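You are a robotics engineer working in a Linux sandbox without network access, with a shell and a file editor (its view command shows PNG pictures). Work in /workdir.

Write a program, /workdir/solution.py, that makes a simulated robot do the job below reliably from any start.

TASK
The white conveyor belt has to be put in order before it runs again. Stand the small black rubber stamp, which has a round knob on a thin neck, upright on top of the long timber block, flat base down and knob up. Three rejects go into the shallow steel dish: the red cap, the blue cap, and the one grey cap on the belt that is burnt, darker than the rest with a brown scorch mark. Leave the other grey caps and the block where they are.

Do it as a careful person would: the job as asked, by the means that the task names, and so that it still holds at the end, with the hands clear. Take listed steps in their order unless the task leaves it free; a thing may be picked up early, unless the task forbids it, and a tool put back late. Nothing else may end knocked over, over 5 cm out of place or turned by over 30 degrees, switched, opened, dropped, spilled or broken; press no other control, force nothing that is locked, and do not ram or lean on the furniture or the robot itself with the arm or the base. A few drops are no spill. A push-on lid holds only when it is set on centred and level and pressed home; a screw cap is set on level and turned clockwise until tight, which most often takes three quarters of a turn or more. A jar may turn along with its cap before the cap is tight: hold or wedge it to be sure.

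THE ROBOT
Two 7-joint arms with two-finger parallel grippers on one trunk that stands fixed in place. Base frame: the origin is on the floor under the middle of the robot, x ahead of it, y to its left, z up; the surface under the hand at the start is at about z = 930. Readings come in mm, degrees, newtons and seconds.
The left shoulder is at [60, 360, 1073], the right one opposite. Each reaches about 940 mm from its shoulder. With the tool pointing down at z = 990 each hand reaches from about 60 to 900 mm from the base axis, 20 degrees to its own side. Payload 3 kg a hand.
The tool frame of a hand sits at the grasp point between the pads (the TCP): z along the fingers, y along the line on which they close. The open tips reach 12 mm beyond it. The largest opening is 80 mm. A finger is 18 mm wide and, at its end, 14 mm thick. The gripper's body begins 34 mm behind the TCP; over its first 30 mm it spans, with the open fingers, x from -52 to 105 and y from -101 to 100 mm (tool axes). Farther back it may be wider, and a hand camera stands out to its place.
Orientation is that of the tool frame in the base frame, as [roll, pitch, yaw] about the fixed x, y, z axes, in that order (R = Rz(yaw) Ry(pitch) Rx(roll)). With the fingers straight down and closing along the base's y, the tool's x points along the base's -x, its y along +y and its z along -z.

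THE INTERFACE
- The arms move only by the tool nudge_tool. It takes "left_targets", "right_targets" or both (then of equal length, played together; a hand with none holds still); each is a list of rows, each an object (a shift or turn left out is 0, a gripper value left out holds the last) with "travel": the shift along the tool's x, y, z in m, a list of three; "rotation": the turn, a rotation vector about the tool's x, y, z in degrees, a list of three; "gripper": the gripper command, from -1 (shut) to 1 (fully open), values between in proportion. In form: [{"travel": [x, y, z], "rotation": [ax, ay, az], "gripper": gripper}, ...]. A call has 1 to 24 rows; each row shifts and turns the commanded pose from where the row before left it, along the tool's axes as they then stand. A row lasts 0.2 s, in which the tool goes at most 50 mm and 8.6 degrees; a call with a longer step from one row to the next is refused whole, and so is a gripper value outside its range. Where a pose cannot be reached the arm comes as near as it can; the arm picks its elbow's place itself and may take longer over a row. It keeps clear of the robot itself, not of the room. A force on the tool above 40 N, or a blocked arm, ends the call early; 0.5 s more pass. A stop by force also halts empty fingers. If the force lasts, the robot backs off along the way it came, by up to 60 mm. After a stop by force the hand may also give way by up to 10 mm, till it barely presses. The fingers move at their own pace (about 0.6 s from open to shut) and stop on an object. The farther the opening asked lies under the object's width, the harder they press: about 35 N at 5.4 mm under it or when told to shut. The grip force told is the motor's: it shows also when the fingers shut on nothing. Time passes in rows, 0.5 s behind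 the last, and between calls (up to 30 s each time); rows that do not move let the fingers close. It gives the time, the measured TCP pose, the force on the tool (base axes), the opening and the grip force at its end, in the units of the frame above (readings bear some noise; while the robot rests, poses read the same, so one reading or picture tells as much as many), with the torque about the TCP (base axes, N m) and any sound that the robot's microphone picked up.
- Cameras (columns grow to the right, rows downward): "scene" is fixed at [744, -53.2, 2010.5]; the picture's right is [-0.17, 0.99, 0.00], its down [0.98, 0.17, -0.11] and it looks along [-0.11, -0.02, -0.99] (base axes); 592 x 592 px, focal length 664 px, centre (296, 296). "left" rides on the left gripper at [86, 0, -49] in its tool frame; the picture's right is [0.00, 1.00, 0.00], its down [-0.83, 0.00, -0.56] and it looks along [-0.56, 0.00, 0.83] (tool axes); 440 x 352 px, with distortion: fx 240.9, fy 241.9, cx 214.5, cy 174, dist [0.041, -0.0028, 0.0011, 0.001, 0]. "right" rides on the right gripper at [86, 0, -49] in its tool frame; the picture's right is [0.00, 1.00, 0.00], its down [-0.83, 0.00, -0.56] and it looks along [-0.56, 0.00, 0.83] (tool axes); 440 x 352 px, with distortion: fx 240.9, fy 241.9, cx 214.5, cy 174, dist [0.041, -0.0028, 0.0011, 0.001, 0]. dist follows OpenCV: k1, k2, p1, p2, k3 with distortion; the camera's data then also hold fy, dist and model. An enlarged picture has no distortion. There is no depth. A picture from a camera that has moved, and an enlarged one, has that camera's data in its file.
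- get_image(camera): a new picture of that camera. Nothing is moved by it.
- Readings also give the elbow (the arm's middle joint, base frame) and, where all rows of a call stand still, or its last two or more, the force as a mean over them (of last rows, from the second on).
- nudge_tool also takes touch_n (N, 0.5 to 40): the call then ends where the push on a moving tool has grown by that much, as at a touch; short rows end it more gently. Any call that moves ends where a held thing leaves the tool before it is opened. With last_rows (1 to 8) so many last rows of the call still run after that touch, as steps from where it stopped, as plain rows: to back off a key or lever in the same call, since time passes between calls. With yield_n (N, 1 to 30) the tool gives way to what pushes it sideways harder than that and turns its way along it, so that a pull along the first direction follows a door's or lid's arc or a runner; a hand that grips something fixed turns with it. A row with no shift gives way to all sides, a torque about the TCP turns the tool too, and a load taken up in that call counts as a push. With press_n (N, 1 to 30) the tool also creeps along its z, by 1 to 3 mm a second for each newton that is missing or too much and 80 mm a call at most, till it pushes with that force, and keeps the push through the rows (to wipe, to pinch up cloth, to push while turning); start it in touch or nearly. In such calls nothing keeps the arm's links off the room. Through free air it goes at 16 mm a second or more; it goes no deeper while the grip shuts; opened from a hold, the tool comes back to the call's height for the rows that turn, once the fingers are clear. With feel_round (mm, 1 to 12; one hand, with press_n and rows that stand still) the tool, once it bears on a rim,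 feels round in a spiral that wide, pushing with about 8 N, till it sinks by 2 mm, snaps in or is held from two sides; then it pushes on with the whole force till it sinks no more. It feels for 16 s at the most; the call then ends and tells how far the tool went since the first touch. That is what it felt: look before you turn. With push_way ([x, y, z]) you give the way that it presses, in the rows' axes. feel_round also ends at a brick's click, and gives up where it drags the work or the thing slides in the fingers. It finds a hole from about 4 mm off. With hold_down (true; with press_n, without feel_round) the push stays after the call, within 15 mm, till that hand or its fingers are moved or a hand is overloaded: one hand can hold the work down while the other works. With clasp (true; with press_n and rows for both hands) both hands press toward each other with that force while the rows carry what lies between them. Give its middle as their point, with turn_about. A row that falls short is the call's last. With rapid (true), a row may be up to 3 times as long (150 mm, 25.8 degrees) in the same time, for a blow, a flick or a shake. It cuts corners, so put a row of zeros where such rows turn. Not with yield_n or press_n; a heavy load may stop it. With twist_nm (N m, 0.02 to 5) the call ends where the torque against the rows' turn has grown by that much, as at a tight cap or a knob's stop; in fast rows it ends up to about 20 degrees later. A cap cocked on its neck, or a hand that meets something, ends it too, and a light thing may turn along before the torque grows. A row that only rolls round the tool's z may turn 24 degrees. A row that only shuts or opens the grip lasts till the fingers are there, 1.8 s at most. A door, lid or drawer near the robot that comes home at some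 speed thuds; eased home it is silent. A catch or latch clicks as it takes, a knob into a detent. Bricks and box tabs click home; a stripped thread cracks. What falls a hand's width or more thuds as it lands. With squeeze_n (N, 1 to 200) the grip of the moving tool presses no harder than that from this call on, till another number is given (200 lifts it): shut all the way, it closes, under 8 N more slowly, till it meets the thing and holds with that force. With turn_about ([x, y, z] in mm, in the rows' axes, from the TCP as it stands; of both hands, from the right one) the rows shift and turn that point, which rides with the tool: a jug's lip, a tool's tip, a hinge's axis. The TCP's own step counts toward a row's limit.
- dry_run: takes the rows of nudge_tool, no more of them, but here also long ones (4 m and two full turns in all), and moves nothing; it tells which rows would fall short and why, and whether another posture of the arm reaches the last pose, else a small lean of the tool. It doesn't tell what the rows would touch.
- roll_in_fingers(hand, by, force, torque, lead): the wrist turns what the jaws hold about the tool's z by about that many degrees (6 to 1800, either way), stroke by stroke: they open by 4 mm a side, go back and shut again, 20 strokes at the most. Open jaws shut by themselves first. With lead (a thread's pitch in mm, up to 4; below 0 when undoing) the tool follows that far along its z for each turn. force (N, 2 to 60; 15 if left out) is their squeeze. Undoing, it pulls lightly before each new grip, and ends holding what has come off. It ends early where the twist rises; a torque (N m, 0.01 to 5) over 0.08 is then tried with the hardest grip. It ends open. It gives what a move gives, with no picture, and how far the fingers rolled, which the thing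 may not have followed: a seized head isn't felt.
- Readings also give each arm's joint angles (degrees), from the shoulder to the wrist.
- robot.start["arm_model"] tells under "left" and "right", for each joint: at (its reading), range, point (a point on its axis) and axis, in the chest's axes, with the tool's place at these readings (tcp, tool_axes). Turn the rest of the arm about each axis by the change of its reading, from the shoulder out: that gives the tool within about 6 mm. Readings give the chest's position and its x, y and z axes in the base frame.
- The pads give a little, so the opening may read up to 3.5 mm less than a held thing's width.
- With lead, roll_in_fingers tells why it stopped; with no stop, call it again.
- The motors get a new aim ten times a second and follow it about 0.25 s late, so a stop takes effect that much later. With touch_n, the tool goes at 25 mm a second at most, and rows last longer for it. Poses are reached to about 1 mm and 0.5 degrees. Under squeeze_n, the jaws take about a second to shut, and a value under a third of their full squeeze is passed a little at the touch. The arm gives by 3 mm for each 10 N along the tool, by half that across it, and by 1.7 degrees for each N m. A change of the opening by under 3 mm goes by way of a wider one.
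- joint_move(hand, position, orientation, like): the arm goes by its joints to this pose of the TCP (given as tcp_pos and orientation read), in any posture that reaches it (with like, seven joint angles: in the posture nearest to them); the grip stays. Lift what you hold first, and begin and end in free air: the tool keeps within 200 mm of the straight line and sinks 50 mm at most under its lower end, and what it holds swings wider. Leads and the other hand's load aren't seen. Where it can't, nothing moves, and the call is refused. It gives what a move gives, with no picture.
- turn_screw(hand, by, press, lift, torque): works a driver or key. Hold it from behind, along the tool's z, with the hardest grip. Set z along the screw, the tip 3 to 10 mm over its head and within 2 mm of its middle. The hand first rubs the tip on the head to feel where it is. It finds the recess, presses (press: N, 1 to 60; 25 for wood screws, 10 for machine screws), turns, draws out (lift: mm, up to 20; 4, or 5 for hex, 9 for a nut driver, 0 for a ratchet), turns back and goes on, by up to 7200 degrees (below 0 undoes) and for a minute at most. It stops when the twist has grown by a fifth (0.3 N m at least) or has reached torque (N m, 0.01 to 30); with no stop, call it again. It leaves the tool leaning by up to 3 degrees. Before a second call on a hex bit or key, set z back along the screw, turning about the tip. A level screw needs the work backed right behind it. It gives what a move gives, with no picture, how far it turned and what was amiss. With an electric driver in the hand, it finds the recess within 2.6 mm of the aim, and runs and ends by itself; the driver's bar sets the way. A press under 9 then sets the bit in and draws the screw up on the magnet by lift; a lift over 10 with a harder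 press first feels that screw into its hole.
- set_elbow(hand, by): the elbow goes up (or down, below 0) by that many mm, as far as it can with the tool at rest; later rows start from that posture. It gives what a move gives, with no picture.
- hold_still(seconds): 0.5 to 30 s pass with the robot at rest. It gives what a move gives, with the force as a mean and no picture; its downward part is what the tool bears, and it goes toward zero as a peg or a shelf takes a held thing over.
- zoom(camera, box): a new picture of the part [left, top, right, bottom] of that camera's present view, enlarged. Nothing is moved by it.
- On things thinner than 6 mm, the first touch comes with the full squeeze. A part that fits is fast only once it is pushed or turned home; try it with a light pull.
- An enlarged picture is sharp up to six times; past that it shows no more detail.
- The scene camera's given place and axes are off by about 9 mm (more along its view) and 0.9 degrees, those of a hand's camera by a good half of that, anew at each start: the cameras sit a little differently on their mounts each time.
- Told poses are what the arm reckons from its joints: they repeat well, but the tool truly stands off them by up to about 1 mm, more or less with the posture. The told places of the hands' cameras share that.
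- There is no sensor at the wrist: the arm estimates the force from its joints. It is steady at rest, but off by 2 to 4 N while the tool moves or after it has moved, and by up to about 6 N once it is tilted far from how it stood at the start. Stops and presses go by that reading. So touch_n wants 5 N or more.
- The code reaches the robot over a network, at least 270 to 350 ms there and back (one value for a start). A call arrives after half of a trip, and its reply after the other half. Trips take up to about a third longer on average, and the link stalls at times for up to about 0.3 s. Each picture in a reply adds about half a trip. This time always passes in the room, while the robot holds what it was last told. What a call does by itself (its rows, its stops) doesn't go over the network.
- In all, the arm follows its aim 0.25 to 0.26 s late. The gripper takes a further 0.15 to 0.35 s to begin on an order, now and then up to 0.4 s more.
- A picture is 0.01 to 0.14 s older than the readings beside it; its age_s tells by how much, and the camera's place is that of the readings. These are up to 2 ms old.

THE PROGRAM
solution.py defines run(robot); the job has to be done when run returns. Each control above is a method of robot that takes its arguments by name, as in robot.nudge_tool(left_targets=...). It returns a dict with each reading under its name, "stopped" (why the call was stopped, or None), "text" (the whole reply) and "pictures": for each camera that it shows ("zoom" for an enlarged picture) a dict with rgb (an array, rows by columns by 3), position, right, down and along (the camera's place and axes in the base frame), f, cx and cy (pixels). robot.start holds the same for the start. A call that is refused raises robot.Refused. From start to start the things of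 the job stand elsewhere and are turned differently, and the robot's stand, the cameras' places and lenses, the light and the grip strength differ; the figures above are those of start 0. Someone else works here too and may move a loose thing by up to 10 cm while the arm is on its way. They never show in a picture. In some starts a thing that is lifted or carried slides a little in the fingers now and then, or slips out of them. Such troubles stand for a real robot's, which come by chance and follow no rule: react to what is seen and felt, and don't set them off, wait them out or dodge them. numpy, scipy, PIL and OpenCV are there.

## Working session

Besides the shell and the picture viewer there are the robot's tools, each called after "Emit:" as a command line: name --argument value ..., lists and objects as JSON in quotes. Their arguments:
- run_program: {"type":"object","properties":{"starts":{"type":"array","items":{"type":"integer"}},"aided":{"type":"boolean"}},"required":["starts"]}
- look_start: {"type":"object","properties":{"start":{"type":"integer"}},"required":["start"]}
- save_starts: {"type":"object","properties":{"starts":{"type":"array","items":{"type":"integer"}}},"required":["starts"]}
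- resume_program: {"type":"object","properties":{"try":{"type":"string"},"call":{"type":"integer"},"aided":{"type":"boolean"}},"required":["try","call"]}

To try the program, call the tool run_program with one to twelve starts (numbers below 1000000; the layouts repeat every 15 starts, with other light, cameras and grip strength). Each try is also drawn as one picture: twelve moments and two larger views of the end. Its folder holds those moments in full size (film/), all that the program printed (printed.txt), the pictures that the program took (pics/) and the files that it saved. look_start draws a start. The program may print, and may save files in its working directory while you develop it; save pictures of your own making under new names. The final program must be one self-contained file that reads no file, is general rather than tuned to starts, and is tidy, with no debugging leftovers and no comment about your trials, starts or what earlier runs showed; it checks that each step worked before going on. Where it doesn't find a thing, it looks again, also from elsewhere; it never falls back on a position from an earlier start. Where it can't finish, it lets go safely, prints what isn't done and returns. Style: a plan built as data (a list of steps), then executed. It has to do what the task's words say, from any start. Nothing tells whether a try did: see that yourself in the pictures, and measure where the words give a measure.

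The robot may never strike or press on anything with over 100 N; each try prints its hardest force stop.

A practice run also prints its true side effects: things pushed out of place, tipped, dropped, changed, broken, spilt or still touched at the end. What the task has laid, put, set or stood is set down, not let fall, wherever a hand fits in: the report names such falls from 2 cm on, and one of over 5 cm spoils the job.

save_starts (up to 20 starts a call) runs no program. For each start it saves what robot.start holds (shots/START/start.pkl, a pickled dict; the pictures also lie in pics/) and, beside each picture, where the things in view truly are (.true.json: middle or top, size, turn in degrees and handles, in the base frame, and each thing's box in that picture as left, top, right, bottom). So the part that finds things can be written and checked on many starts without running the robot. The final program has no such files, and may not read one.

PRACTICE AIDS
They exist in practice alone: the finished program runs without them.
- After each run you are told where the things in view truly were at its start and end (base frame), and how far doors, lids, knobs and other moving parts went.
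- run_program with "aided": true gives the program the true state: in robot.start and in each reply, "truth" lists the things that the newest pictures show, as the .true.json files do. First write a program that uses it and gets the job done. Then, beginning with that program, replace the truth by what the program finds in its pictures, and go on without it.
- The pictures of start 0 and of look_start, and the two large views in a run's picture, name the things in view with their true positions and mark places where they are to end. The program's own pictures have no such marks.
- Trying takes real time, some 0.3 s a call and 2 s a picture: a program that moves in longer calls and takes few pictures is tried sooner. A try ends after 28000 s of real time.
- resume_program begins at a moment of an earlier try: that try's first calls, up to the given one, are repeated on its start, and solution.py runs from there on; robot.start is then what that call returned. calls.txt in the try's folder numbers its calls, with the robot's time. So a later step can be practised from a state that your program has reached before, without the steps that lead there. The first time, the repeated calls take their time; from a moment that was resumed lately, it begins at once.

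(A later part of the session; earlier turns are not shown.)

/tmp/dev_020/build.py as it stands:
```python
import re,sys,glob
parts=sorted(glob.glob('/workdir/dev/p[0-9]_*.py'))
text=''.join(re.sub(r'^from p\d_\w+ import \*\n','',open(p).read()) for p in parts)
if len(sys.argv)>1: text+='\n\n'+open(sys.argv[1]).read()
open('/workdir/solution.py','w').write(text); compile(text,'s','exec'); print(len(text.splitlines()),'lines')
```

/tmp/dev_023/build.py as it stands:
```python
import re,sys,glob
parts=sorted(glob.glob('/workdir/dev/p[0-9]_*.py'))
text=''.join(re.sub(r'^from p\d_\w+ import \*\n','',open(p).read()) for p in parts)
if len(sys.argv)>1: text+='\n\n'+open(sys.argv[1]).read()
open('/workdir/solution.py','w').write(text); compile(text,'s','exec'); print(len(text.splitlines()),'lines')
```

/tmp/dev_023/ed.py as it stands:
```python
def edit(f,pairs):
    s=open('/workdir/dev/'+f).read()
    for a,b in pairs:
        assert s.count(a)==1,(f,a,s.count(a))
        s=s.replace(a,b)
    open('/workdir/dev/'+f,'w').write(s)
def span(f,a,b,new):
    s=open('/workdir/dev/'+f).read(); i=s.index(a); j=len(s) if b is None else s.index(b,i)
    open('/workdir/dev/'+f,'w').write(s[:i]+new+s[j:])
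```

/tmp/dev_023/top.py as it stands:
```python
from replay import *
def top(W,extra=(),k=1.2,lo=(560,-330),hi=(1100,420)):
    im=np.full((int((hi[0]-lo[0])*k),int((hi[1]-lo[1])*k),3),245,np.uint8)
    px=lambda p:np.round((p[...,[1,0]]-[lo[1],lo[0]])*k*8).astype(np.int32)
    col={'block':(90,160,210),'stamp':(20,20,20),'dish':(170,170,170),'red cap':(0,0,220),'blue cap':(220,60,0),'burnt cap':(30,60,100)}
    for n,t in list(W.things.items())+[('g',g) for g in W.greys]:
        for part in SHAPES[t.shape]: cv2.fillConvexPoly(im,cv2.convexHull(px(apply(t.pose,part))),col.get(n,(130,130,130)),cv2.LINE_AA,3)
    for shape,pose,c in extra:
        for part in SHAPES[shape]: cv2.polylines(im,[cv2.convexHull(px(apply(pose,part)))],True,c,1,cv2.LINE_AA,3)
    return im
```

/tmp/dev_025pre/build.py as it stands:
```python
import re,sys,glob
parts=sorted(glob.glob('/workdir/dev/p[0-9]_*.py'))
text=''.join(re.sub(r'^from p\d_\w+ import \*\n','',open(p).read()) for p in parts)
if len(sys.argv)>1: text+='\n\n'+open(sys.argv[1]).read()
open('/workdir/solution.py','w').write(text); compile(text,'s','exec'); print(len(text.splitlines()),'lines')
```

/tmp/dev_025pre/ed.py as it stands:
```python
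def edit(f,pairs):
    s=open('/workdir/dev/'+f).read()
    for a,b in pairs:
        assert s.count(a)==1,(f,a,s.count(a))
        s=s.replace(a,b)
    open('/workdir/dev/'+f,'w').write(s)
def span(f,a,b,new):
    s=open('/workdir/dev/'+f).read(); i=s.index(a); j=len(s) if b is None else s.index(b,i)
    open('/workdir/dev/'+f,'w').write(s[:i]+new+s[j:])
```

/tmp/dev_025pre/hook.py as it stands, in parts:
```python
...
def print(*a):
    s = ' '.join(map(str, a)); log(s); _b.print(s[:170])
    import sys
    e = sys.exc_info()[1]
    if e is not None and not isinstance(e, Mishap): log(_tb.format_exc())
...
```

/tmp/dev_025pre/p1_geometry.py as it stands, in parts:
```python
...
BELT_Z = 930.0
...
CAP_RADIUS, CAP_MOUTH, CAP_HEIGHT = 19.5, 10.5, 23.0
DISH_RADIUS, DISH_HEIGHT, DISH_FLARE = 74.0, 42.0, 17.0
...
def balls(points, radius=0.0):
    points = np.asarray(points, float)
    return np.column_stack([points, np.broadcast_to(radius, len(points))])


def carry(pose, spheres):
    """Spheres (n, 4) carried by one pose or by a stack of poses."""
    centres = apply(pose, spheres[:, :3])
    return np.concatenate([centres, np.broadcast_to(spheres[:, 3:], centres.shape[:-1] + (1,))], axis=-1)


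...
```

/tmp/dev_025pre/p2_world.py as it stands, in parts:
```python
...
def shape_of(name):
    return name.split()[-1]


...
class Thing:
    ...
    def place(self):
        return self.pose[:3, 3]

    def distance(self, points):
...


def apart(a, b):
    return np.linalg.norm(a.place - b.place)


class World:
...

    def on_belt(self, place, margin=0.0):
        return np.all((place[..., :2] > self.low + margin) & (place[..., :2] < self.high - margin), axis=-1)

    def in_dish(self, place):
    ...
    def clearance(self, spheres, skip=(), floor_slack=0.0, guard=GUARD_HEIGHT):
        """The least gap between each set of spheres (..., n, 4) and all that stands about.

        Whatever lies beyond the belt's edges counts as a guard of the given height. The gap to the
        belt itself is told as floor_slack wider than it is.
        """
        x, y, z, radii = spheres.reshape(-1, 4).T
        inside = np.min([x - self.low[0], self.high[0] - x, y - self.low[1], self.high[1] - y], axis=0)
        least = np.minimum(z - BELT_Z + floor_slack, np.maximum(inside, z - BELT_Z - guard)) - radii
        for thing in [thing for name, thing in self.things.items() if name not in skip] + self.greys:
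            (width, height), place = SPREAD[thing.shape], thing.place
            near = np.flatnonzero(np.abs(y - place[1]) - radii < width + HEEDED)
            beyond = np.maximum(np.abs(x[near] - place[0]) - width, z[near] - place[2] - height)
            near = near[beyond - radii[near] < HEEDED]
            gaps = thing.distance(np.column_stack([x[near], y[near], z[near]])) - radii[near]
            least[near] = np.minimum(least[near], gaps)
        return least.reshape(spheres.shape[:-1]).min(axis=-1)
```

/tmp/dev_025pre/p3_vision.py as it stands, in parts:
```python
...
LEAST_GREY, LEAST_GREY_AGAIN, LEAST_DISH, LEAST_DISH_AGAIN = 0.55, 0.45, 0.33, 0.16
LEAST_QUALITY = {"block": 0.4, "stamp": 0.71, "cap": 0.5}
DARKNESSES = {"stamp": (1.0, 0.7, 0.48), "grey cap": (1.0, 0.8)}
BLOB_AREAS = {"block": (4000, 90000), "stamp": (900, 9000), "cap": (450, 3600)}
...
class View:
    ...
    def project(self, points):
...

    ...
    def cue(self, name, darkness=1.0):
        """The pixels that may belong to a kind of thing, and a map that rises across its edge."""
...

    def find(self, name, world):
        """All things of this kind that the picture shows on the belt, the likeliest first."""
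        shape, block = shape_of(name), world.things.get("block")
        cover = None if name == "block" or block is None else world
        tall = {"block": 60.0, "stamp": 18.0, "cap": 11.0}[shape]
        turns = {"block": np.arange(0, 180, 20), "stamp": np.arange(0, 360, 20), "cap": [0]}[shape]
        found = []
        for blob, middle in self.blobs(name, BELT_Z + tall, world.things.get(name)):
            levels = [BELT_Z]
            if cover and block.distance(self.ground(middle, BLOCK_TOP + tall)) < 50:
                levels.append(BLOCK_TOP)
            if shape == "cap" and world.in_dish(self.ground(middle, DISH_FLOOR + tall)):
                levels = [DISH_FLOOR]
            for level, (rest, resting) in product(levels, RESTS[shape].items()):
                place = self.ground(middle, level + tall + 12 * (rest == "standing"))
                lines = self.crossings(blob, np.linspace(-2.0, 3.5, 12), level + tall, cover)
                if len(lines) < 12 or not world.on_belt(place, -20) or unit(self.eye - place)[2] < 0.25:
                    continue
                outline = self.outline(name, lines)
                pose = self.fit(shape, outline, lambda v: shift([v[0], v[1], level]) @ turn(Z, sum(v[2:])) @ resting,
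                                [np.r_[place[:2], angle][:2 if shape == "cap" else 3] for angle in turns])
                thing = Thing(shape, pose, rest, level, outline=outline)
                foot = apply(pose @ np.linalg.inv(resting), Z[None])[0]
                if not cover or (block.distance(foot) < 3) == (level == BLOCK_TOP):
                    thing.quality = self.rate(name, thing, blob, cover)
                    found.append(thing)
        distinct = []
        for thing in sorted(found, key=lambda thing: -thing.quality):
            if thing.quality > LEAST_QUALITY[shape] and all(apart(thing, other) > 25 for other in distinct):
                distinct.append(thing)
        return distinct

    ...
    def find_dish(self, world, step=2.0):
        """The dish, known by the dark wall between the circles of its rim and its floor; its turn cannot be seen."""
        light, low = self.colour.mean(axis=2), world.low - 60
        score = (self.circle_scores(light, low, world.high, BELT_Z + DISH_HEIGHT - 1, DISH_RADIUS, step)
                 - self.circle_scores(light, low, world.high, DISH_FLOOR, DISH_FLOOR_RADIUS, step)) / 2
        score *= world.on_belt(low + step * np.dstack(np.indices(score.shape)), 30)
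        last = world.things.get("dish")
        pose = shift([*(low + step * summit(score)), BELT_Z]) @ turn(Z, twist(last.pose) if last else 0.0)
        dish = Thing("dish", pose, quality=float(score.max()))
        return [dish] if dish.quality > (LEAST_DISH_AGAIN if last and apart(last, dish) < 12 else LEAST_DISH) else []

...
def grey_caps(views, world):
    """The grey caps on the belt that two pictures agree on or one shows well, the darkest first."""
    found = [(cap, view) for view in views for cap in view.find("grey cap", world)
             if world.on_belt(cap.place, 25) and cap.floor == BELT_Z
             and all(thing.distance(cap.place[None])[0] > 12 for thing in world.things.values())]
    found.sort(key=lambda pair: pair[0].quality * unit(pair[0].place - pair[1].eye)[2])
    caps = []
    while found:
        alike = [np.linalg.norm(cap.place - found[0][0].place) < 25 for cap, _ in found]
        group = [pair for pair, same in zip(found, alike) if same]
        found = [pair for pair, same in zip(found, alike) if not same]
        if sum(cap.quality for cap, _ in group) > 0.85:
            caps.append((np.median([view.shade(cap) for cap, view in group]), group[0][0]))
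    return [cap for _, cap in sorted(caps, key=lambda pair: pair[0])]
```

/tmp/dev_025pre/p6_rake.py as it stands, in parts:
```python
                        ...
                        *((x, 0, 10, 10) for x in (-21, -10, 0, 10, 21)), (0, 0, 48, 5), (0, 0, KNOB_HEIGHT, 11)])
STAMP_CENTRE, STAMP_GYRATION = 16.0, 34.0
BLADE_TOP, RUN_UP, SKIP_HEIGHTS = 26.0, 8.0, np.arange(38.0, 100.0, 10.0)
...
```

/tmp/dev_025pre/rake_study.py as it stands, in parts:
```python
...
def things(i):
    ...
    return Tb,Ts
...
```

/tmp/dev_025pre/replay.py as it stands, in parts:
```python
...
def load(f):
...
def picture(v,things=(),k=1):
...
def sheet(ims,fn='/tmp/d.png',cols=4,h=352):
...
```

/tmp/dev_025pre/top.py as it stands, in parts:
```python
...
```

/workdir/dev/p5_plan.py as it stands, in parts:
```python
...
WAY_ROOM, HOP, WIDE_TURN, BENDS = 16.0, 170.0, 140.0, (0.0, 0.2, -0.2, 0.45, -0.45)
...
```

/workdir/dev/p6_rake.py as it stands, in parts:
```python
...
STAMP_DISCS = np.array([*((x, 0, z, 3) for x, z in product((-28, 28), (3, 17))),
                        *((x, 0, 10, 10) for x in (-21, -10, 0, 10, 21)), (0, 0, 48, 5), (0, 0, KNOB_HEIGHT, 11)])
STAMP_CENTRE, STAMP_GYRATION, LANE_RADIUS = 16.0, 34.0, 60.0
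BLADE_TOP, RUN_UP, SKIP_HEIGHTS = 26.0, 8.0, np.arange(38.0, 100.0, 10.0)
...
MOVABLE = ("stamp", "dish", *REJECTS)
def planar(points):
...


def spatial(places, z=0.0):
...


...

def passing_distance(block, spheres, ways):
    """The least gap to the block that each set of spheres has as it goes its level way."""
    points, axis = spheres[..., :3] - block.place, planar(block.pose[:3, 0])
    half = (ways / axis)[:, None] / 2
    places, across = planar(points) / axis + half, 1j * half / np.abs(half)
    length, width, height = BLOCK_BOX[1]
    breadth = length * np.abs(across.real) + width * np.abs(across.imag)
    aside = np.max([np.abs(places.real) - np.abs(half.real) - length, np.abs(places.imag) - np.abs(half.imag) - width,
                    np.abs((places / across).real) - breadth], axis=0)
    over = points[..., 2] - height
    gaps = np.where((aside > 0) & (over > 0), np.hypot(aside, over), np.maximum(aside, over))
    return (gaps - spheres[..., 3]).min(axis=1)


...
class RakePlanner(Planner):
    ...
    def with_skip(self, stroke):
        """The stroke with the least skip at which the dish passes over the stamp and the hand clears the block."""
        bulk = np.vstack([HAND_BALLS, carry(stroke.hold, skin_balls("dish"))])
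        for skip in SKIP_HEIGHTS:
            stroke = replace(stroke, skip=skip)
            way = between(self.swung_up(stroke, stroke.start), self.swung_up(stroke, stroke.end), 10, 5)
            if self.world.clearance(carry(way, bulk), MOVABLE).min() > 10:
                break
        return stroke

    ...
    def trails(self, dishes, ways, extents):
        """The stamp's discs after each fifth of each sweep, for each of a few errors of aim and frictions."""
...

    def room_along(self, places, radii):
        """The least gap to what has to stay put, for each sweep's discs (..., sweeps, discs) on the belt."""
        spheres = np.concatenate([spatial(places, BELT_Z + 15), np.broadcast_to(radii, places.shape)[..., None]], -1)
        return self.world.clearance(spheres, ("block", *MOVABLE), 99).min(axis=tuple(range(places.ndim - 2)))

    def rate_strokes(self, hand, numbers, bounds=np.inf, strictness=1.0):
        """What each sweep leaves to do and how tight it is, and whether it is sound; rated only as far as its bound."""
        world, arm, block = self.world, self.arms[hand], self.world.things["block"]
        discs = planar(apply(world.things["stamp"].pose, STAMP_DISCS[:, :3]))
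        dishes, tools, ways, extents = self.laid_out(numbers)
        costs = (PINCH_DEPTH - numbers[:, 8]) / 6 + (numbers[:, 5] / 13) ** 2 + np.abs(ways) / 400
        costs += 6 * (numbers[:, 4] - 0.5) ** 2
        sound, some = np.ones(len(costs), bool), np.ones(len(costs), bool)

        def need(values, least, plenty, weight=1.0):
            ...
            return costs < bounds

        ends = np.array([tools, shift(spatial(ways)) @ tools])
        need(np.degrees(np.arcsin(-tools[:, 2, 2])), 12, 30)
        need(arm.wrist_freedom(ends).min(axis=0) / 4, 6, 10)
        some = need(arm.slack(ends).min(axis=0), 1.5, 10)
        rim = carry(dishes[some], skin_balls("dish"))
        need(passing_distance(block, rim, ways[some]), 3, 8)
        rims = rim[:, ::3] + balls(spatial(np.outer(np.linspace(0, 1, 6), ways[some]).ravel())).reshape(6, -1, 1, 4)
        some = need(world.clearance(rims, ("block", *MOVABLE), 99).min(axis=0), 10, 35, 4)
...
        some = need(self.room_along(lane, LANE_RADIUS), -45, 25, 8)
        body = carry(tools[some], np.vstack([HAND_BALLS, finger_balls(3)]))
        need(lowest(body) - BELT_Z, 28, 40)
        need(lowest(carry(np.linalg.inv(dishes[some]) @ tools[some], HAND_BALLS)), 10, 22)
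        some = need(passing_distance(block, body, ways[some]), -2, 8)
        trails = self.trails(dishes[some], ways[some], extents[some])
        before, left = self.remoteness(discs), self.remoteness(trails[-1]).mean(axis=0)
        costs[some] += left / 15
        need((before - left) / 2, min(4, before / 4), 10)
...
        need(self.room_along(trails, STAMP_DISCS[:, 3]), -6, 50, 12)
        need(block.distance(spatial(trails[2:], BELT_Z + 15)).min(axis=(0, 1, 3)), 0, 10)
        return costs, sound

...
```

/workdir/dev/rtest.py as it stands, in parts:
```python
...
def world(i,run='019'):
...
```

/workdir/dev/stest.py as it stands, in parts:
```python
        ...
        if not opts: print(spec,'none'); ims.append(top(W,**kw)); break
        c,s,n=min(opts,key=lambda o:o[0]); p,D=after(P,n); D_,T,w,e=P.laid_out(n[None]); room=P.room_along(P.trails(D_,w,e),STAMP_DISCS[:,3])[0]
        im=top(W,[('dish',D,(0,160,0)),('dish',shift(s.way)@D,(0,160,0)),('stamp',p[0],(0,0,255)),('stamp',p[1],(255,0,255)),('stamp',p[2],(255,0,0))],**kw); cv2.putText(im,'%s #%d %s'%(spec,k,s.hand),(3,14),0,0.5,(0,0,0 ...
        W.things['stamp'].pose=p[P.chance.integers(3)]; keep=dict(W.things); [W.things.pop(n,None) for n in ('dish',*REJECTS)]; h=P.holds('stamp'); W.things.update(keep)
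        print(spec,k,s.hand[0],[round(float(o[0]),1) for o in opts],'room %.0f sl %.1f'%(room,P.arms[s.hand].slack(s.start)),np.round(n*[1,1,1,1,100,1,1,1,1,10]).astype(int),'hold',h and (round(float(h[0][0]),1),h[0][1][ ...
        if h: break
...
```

View /tmp/d.png

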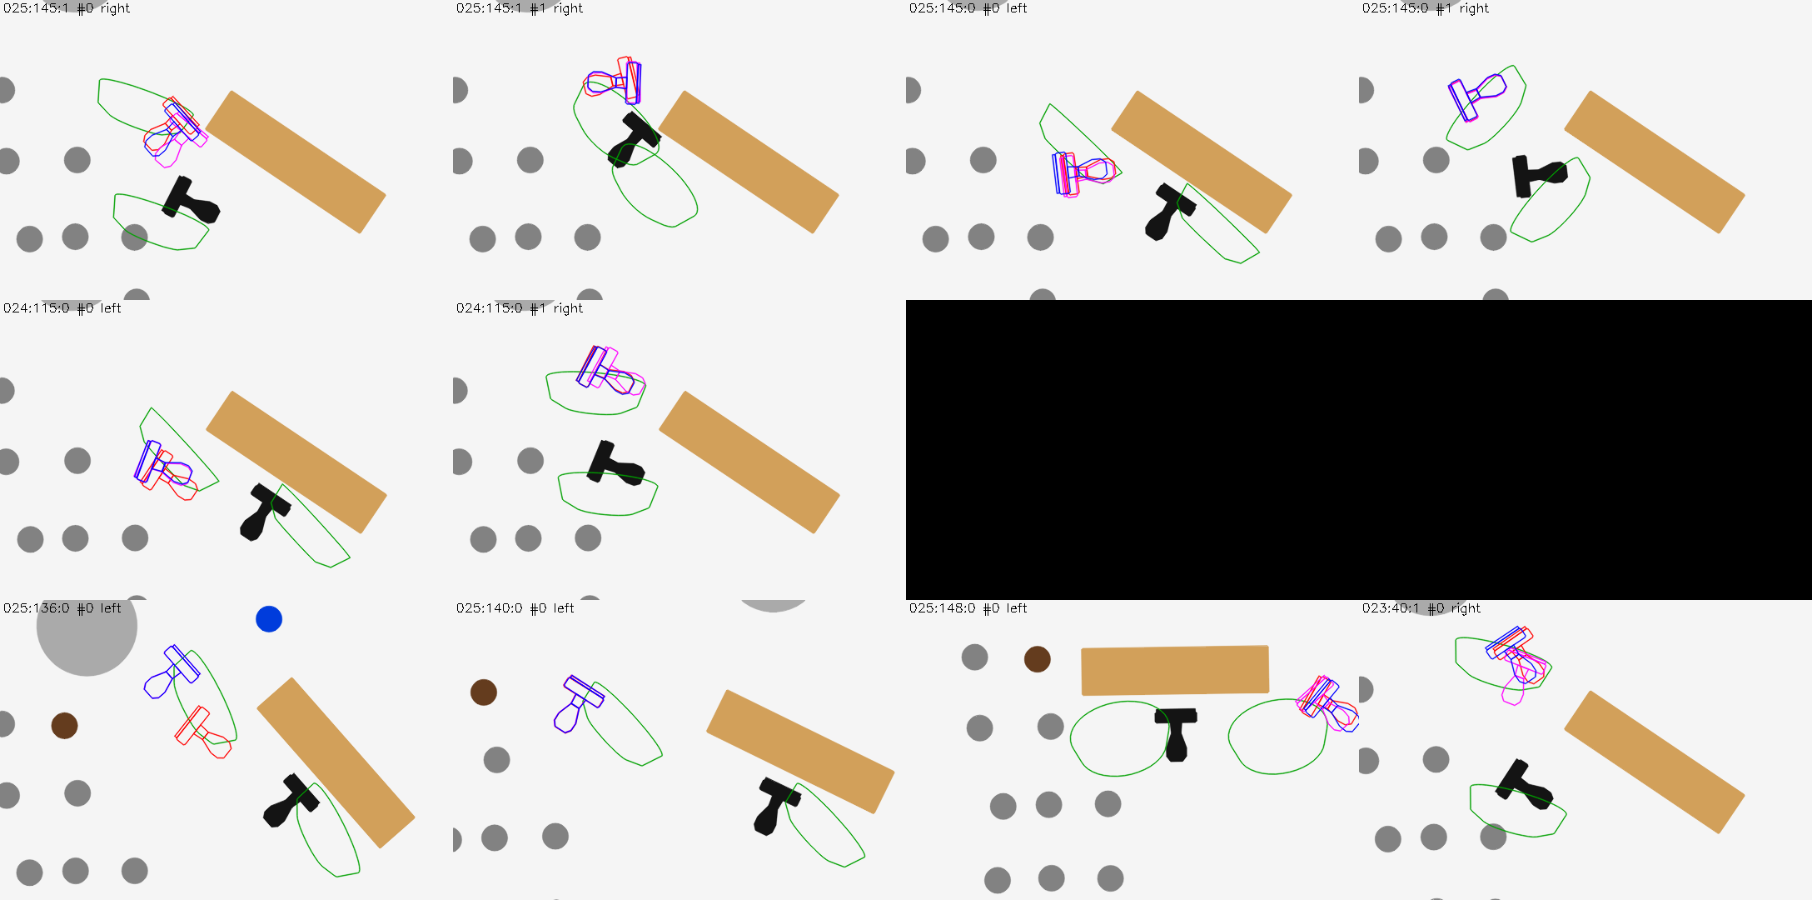

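```bash
cd /workdir/dev; cat > /tmp/e.py <<'EOF'
import sys; sys.path.insert(0,'/workdir/dev')
from ed import *
edit('p6_rake.py',[('''def passing_distance(block, spheres, ways):''','''def corner_distance(aside, over):
    return np.where((aside > 0) & (over > 0), np.hypot(aside, over), np.maximum(aside, over))


def grazing_distance(caps, points, ways):
    """The least gap to the caps that each set of points has as it goes its level way."""
    shares = (planar(np.reshape([cap.place for cap in caps], (-1, 3))) - planar(points)[..., None]) / ways[:, None, None]
    aside = np.abs(shares - shares.real.clip(0, 1)).min(axis=2, initial=99) * np.abs(ways)[:, None]
    return corner_distance(aside - CAP_RADIUS, points[..., 2] - BELT_Z - CAP_HEIGHT - 3).min(axis=1)


def passing_distance(block, spheres, ways):'''),
('''    over = points[..., 2] - height
    gaps = np.where((aside > 0) & (over > 0), np.hypot(aside, over), np.maximum(aside, over))
    return (gaps - spheres[..., 3]).min(axis=1)
''','''    return (corner_distance(aside, points[..., 2] - height) - spheres[..., 3]).min(axis=1)
'''),
('''        rims = rim[:, ::3] + balls(spatial(np.outer(np.linspace(0, 1, 6), ways[some]).ravel())).reshape(6, -1, 1, 4)
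        some = need(world.clearance(rims, ("block", *MOVABLE), 99).min(axis=0), 10, 35, 4)
        lane = planar(discs_middle) + np.outer(ways[some], np.linspace(0.2, 1, 5))
'''.replace('planar(discs_middle)','discs.mean()'),'''        need(grazing_distance(world.greys, rim, ways[some]), 6, 35, 5)
        middles = planar(dishes[some, :3, 3])
        some = need(self.room_along(np.column_stack([middles, middles + ways[some]]), DISH_RADIUS, edges_only), 0, 25)
        lane = discs.mean() + np.outer(ways[some], np.linspace(0.2, 1, 5))
''')])
s=open('/workdir/dev/p6_rake.py').read()
a=s.index("    def room_along"); b=s.index("    def rate_strokes")
s=s[:a]+s[b:]
a=s.index("        middles = planar(dishes[some"); b=s.index("        body = carry(tools[some]")
s=s[:a]+'''        need(np.minimum(world.inside(rim), world.inside(rim[..., :3] + spatial(ways[some, None]))).min(axis=1), 10, 25)
        lane = spatial(discs.mean() + 0.2 * ways[some, None], BELT_Z)
        some = need(grazing_distance(world.greys, lane, 0.8 * ways[some]), 15, 85, 8)
'''+s[b:]
s=s.replace('''        need(self.room_along(trails, STAMP_DISCS[:, 3]), -6, 50, 12)
        need(block.distance(spatial(trails[2:], BELT_Z + 15)).min(axis=(0, 1, 3)), 0, 10)
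''','''        trails = spatial(trails, BELT_Z + 15)
        spheres = balls(trails.reshape(-1, 3), 10).reshape(*trails.shape[:-1], 4)
        need(world.clearance(spheres, ("block", *MOVABLE), 99).min(axis=(0, 1)), -6, 45, 12)
        need(block.distance(trails[2:]).min(axis=(0, 1, 3)), 0, 10)
''').replace("STAMP_CENTRE, STAMP_GYRATION, LANE_RADIUS = 16.0, 34.0, 60.0","STAMP_CENTRE, STAMP_GYRATION = 16.0, 34.0").replace("MOVABLE).min() > 10:","MOVABLE).min() > WAY_ROOM:")
open('/workdir/dev/p6_rake.py','w').write(s)
edit('p2_world.py',[('''    def on_belt(self, place, margin=0.0):
        return np.all((place[..., :2] > self.low + margin) & (place[..., :2] < self.high - margin), axis=-1)
''','''    def inside(self, places):
        """How far places lie within the belt's edges."""
        x, y = places[..., 0], places[..., 1]
        return np.min([x - self.low[0], self.high[0] - x, y - self.low[1], self.high[1] - y], axis=0)
'''),('''        x, y, z, radii = spheres.reshape(-1, 4).T
        inside = np.min([x - self.low[0], self.high[0] - x, y - self.low[1], self.high[1] - y], axis=0)
''','''        (x, y, z, radii), inside = spheres.reshape(-1, 4).T, self.inside(spheres).ravel()
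''')])
edit('p3_vision.py',[("not world.on_belt(place, -20)","world.inside(place) < -20"),
("world.on_belt(low + step * np.dstack(np.indices(score.shape)), 30)","world.inside(low + step * np.dstack(np.indices(score.shape))) > 30"),
("world.on_belt(cap.place, 25)","world.inside(cap.place) > 25")])
EOF
python3 /tmp/e.py; grep -n on_belt p[0-9]*.py; sed -i "s/room=P.room_along(P.trails(D_,w,e),STAMP_DISCS\[:,3\])\[0\]/room=np.abs(P.trails(D_,w,e)[...,None]-planar(np.array([g.place for g in W.greys]))).min()-30; rr=grazing_distance(W.greys,carry(D_,skin_balls('dish')),w)[0]/; s/'room %.0f sl %.1f'%(room,/'room %.0f rim %.0f skip %.0f sl %.1f'%(room,rr,s.skip,/" stest.py
sed -n '/def rate_strokes/,/return costs, sound/p' p6_rake.py
export OMP_NUM_THREADS=1; (./py stest.py /tmp/a.png 025:145:1 025:145:0 025:145:2 025:137:0 > /tmp/s1.txt 2>&1 & ./py stest.py /tmp/b.png 025:145:1 025:140:0 025:148:0 023:40:1 025:146:0 > /tmp/s2.txt 2>&1; wait); cat /tmp/s1.txt /tmp/s2.txt;  ./py -c "
import cv2,numpy as np
a,b=cv2.imread('/tmp/a.png'),cv2.imread('/tmp/b.png'); cv2.imwrite('/tmp/d.png',np.vstack([a,b]))"
```

```text
p5_plan.py:181:    def spots_on_belt(self, name):
p5_plan.py:203:        spots, costs = self.spots_in_dish(name) if goal == "dish" else self.spots_on_belt(name)
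    def rate_strokes(self, hand, numbers, bounds=np.inf, strictness=1.0):
        """What each sweep leaves to do and how tight it is, and whether it is sound; rated only as far as its bound."""
        world, arm, block = self.world, self.arms[hand], self.world.things["block"]
        discs = planar(apply(world.things["stamp"].pose, STAMP_DISCS[:, :3]))
        dishes, tools, ways, extents = self.laid_out(numbers)
        costs = (PINCH_DEPTH - numbers[:, 8]) / 6 + (numbers[:, 5] / 13) ** 2 + np.abs(ways) / 400
        costs += 6 * (numbers[:, 4] - 0.5) ** 2
        sound, some = np.ones(len(costs), bool), np.ones(len(costs), bool)

        def need(values, least, plenty, weight=1.0):
            costs[some] += weight * lack(np.maximum(values, least), least, plenty)
            costs[some] += strictness * np.maximum(least - values, 0)
            sound[some] &= values > least - 0.5
            return costs < bounds

        ends = np.array([tools, shift(spatial(ways)) @ tools])
        need(np.degrees(np.arcsin(-tools[:, 2, 2])), 12, 30)
        need(arm.wrist_freedom(ends).min(axis=0) / 4, 6, 10)
        some = need(arm.slack(ends).min(axis=0), 1.5, 10)
        rim = carry(dishes[some], skin_balls("dish"))
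        need(passing_distance(block, rim, ways[some]), 3, 8)
        need(grazing_distance(world.greys, rim, ways[some]), 6, 35, 5)
        need(np.minimum(world.inside(rim), world.inside(rim[..., :3] + spatial(ways[some, None]))).min(axis=1), 10, 25)
        lane = spatial(discs.mean() + 0.2 * ways[some, None], BELT_Z)
        some = need(grazing_distance(world.greys, lane, 0.8 * ways[some]), 15, 85, 8)
        body = carry(tools[some], np.vstack([HAND_BALLS, finger_balls(3)]))
        need(lowest(body) - BELT_Z, 28, 40)
        need(lowest(carry(np.linalg.inv(dishes[some]) @ tools[some], HAND_BALLS)), 10, 22)
        some = need(passing_distance(block, body, ways[some]), -2, 8)
        trails = self.trails(dishes[some], ways[some], extents[some])
        before, left = self.remoteness(discs), self.remoteness(trails[-1]).mean(axis=0)
        costs[some] += left / 15
        need((before - left) / 2, min(4, before / 4), 10)
        need(np.abs(trails[-1] - planar(world.dish_home[:3, 3])).min(axis=(0, 2)) / 3, 30, 45)
        trails = spatial(trails, BELT_Z + 15)
        spheres = balls(trails.reshape(-1, 3), 10).reshape(*trails.shape[:-1], 4)
        need(world.clearance(spheres, ("block", *MOVABLE), 99).min(axis=(0, 1)), -6, 45, 12)
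        need(block.distance(trails[2:]).min(axis=(0, 1, 3)), 0, 10)
        return costs, sound
025:145:1 0 r [19.8, 21.1, 21.6] room 43 rim 6 skip 38 sl 1.5 [-175  137 -201  100   12   15  112   25    2   -7] hold [] 52s
025:145:1 1 r [1.0, 1.0, 1.5] room 74 rim 63 skip 78 sl 12.9 [-135  140 -209   65   34    6   76   28    9    8] hold (0.4, 'r') 40s
025:145:0 0 l [15.3, 16.3] room 43 rim 68 skip 88 sl 1.5 [239 276 130  88  52  15  96  25   2  -7] hold [] 52s
025:145:0 1 r [2.3, 2.1, 14.2] room 50 rim 19 skip 48 sl 21.4 [-191  177 -188   99   51    5  130   36    9   -6] hold (0.5, 'r') 54s
025:145:2 0 r [9.0, 8.6] room 38 rim 7 skip 38 sl 11.2 [-209  338 -226   88   11   15   99   31    9   10] hold (0.0, 'l') 75s
025:137:0 0 r [1.3, 1.4, 5.3] room 95 rim 68 skip 78 sl 9.5 [-163   76 -238   58   34    7   92   14    9    0] hold (0.5, 'r') 54s
025:145:1 0 l [22.0] room 20 rim 71 skip 78 sl 11.5 [250  52 114  83 100   5  97  33   2  -4] hold [] 54s
025:145:1 1 r [23.6, 27.9] room 10 rim 39 skip 68 sl 2.3 [-104   64 -242   34  100   15  126  -36    9    3] hold [] 56s
025:145:1 2 r [23.3, 21.9] room 8 rim 35 skip 48 sl 1.7 [-124   72 -118  100   93    7  241  -19    9    8] hold [] 62s
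025:145:1 3 r [7.1, 7.1, 31.3] room 43 rim 7 skip 48 sl 20.9 [-206  282 -199  100   34   15  108   35    9    0] hold (0.0, 'r') 69s
025:140:0 0 l [4.9, 4.4] room 90 rim 133 skip 68 sl 8.2 [243 340 125  83  33  13  97  28   4  -3] hold (0.5, 'r') 62s
025:148:0 0 l [1.1, 1.3, 8.4] room 136 rim 34 skip 48 sl 17.4 [ 91 244 218  71  74   5 250 -28   9 -10] hold (0.6, 'l') 48s
023:40:1 0 r [7.1, 15.6] room 49 rim 12 skip 38 sl 4.5 [-161  224 -191  100   55   15  105   30    9    2] hold (0.2, 'r') 55s
025:146:0 none
```

```bash
cd /workdir/dev; cat > v_tmp.py <<'EOF'
from top import *
import p3_vision
p3_vision.LEAST_QUALITY['stamp']=0.1
ims=[]
for n in (117,121,129,174,182,187):
    v,W,d=load('/workdir/runs/025_start146/view%03d.pkl'%n)
    s=v.find('stamp',W); print(n,v.camera,[(t.place.round(),t.rest,round(t.quality,2)) for t in s[:3]])
    c=v.project(np.array([793,-127,945.])); k=4 if v.camera=='scene' else 3
    im=picture(v,s[:1],k); x,y=np.clip(c*k-150,0,None).astype(int); ims.append(im[y:y+300,x:x+300])
    for dk in DARKNESSES['stamp']:
        m=cv2.resize(v.cue('stamp',dk)[0].astype(np.uint8)*255,None,fx=k,fy=k,interpolation=0); ims.append(np.dstack([m[y:y+300,x:x+300]]*3))
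sheet(ims[:12],cols=4,h=300)
EOF
OMP_NUM_THREADS=1 ./py v_tmp.py
```

```text
117 scene [(array([ 772., -162.,  945.]), 'lying', 0.61), (array([788., -96., 945.]), 'lying', 0.35), (array([ 765., -105.,  961.]), 'propped', 0.33)]
121 right [(array([ 770., -147.,  961.]), 'propped', 0.29), (array([ 781., -127.,  930.]), 'standing', 0.27), (array([780., -91., 945.]), 'lying', 0.25)]
129 right [(array([ 773., -160.,  945.]), 'lying', 0.57), (array([ 793., -119.,  930.]), 'standing', 0.25), (array([809., -97., 961.]), 'propped', 0.2)]
174 right [(array([ 771., -147.,  961.]), 'propped', 0.29), (array([780., -93., 945.]), 'lying', 0.28), (array([ 782., -128.,  930.]), 'standing', 0.26)]
182 right [(array([ 773., -160.,  945.]), 'lying', 0.61), (array([ 793., -118.,  930.]), 'standing', 0.25), (array([ 814., -101.,  961.]), 'propped', 0.2)]
187 scene [(array([ 772., -162.,  945.]), 'lying', 0.63), (array([ 781., -130.,  930.]), 'standing', 0.28), (array([794., -89., 945.]), 'lying', 0.21)]
```

View /tmp/d.png

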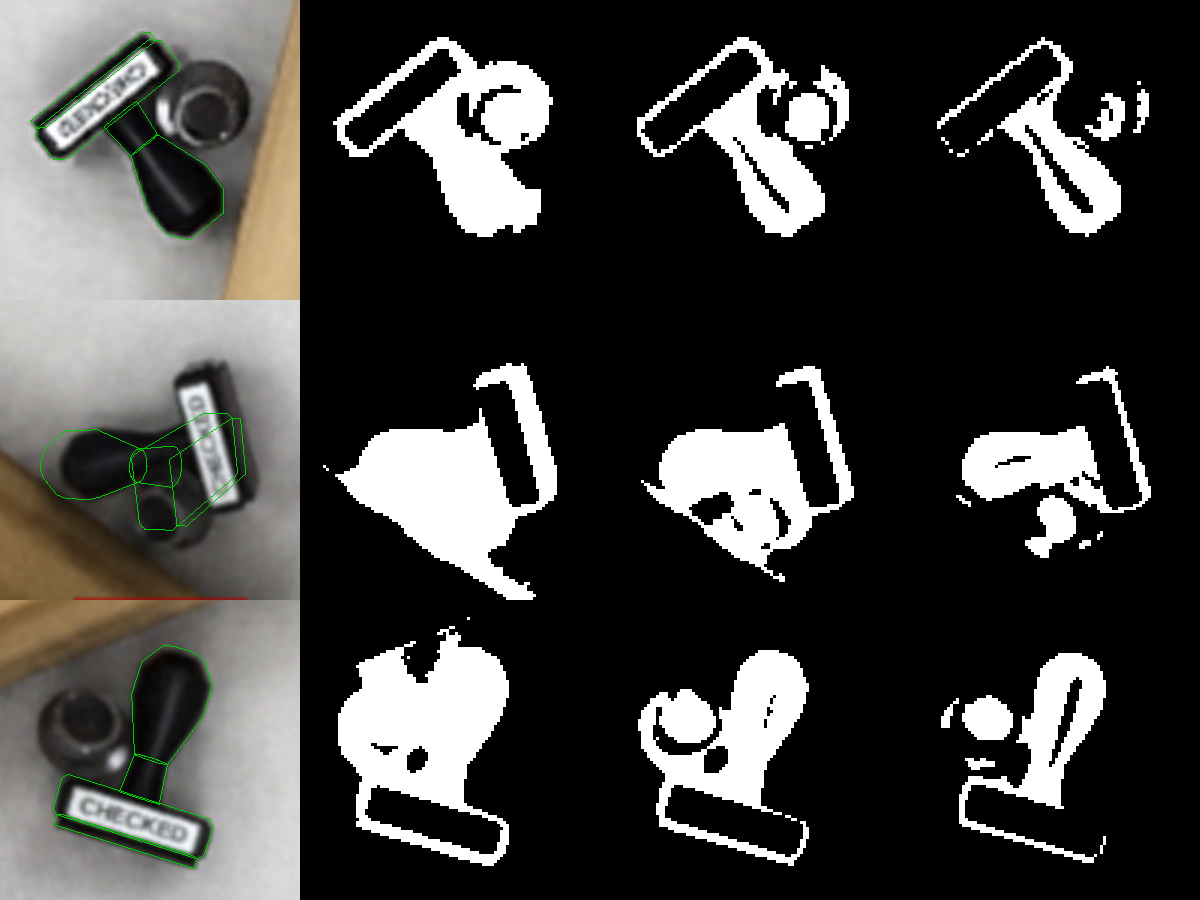

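```bash
cd /workdir/dev; cat > /tmp/e.py <<'EOF'
import sys; sys.path.insert(0,'/workdir/dev')
from ed import *
edit('p3_vision.py',[('''    def find(self, name, world):
        """All things of this kind that the picture shows on the belt, the likeliest first."""
''','''    def candidates(self, name, world, last):
        """The things fitted to all blobs on the belt that may be of this kind, the likeliest first."""
'''),("BELT_Z + tall, world.things.get(name)):","BELT_Z + tall, last):"),
('''        distinct = []
        for thing in sorted(found, key=lambda thing: -thing.quality):
            if thing.quality > LEAST_QUALITY[shape] and all(apart(thing, other) > 25 for other in distinct):
''','''        return sorted(found, key=lambda thing: -thing.quality)

    def find(self, name, world):
        """All things of this kind that the picture shows; a doubtful stamp is cut free of what it touches."""
        found, least, distinct = self.candidates(name, world, world.things.get(name)), LEAST_QUALITY[shape_of(name)], []
        if name == "stamp" and found and DOUBTFUL_STAMP < found[0].quality <= least:
            found = self.candidates(name, world, found[0])
        for thing in found:
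            if thing.quality > least and all(apart(thing, other) > 25 for other in distinct):
'''),
('''LEAST_QUALITY = {"block": 0.4, "stamp": 0.71, "cap": 0.5}
''','''LEAST_QUALITY, DOUBTFUL_STAMP = {"block": 0.4, "stamp": 0.71, "cap": 0.5}, 0.5
''')])
EOF
python3 /tmp/e.py; cat > v_tmp.py <<'EOF'
from top import *
ims=[]; n=0
for f in sorted(glob.glob('/workdir/runs/%s_start*/view???.pkl'%sys.argv[1])):
    if '146' in f and int(f[-7:-4])>230: continue
    v,W,d=load(f)
    if 'block' not in W.things or d['load']: continue
    n+=1
    c=v.candidates('stamp',W,None)
    if c and 0.45<c[0].quality<=0.71:
        c2=v.candidates('stamp',W,c[0])
        print(f[18:],v.camera,c[0].place.round(),c[0].rest,'%.2f -> %.2f'%(c[0].quality,c2[0].quality),'known',W.things['stamp'].place.round() if 'stamp' in W.things else None,flush=True)
        if c2[0].quality>0.66:
            p=v.project(c2[0].place); k=3; im=picture(v,c2[:1],k); x,y=np.clip(p*k-170,0,None).astype(int); im=np.pad(im,((0,340),(0,340),(0,0)))[y:y+340,x:x+340].copy()
            cv2.putText(im,'%s %.2f %.2f'%(f[27:-4],c[0].quality,c2[0].quality),(3,14),0,0.5,(0,0,255)); ims.append(im)
print(n); sheet(ims,'/tmp/f%s.png'%sys.argv[1],cols=6,h=240)
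EOF
export OMP_NUM_THREADS=1; (timeout 560 ./py v_tmp.py 024 > /tmp/s1.txt 2>&1 & timeout 560 ./py v_tmp.py 025 > /tmp/s2.txt 2>&1; wait); cat /tmp/s1.txt /tmp/s2.txt | cut -c1-130
```

```text
start106/view127.pkl right [ 727. -150.  945.] lying 0.59 -> 0.59 known [770. -93. 945.]
start106/view619.pkl right [ 943.  205. 1051.] propped 0.69 -> 0.69 known [ 926.  173. 1020.]
start136/view140.pkl left [611. 176. 961.] propped 0.70 -> 0.70 known [720. 164. 945.]
start141/view064.pkl left [755.  73. 945.] lying 0.68 -> 0.68 known [755.  69. 945.]
start142/view116.pkl right [ 638. -288.  961.] propped 0.52 -> 0.52 known [ 908.  230. 1020.]
start143/view167.pkl scene [ 741.  227. 1020.] standing 0.67 -> 0.67 known [ 740.  226. 1020.]
start146/view070.pkl right [ 894. -200.  945.] lying 0.57 -> 0.58 known [ 940. -195.  945.]
start146/view117.pkl scene [ 772. -162.  945.] lying 0.61 -> 0.87 known [ 764. -204.  945.]
start146/view129.pkl right [ 773. -160.  945.] lying 0.57 -> 0.83 known [ 764. -204.  945.]
start146/view134.pkl scene [ 772. -162.  945.] lying 0.61 -> 0.86 known [ 764. -204.  945.]
```

```bash
cd /workdir/dev; cat > v_tmp.py <<'EOF'
import re,glob,pickle,sys,numpy as np
for d in sorted(glob.glob('/workdir/runs/%s_start*'%sys.argv[1])):
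    tr=pickle.load(open(d+'/trace.pkl','rb'))
    log=[l.rstrip().split(': ',1) for l in open(d+'/log.txt') if re.match(r'\d+: ',l)]
    cur=None; out=[]
    for n,t in log:
        n=int(n)
        if t.startswith('take'): w=t.split(); name=w[1]; h='left' if 'left' in w else 'right'; goal=w[-2]
        if t.startswith('  held'): cur=n
        if cur and t.startswith('  let go'):
            P=np.array([r[h+'_tcp_pos'] for m,_,r in tr if cur-1<=m<=n]); near=np.linalg.norm((P-P[-1])[:,:2],axis=1)<70
            out.append('%s>%s %.0f/%.0f'%(name[:3],goal[:2],P[:,2].max()-P[0,2],P[near,2].max()-P[-1,2])); cur=None
    print(d[-8:],' | '.join(out))
EOF
./py v_tmp.py 025
```

```text
start136 red>be 30/29 | dis>ho 131/27 | sta>be 46/46 | sta>bl 291/155 | red>di 60/47 | blu>di 61/48 | bur>di 59/46
start137 red>be 31/29 | dis>ho 92/35 | sta>bl 274/143 | red>di 61/47 | blu>di 61/48 | bur>di 60/46
start138 sta>bl 278/142 | red>di 60/46 | blu>di 62/48 | bur>di 60/46
start140 dis>be 28/26 | dis>ho 118/57 | bur>be 29/29 | dis>be 42/41 | dis>ho 123/43 | sta>bl 291/151 | dis>ho 44/41 | red>di 62/48 | blu>di 60/46 | bur>di 61/36
start141 sta>bl 276/135 | red>di 62/48 | blu>be 30/30 | blu>di 105/45 | bur>di 59/42
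start142 sta>bl 276/140 | red>di 61/47 | blu>di 60/46 | bur>di 61/46
start143 blu>be 30/30 | sta>bl 276/143 | red>di 59/46 | blu>di 60/47 | bur>di 59/45
start144 sta>bl 273/140 | red>di 61/47 | blu>di 60/46 | bur>di 60/46
start145 bur>be 31/31 | dis>ho 138/29 | dis>ho 110/28 | dis>ho 93/27 | sta>bl 281/142 | red>di 60/46 | blu>di 58/45 | bur>di 59/45
start146 bur>be 60/58 | dis>ho 120/81 | red>di 59/46 | blu>di 61/47 | bur>di 60/46
start148 dis>ho 276/228 | dis>ho 181/180 | dis>ho 194/194 | sta>be 45/45 | sta>bl 277/141 | red>di 60/46 | blu>di 60/46 | bur>di 61/46
start149 sta>bl 273/139 | red>di 61/47 | blu>be 60/60 | blu>di 60/47 | bur>di 61/47
```

```bash
cd /workdir/dev; python3 build.py hook.py; awk 'length>120 {print FILENAME": "FNR}' p[0-9]_*.py
```

```text
2030 lines
p6_rake.py: 75
```

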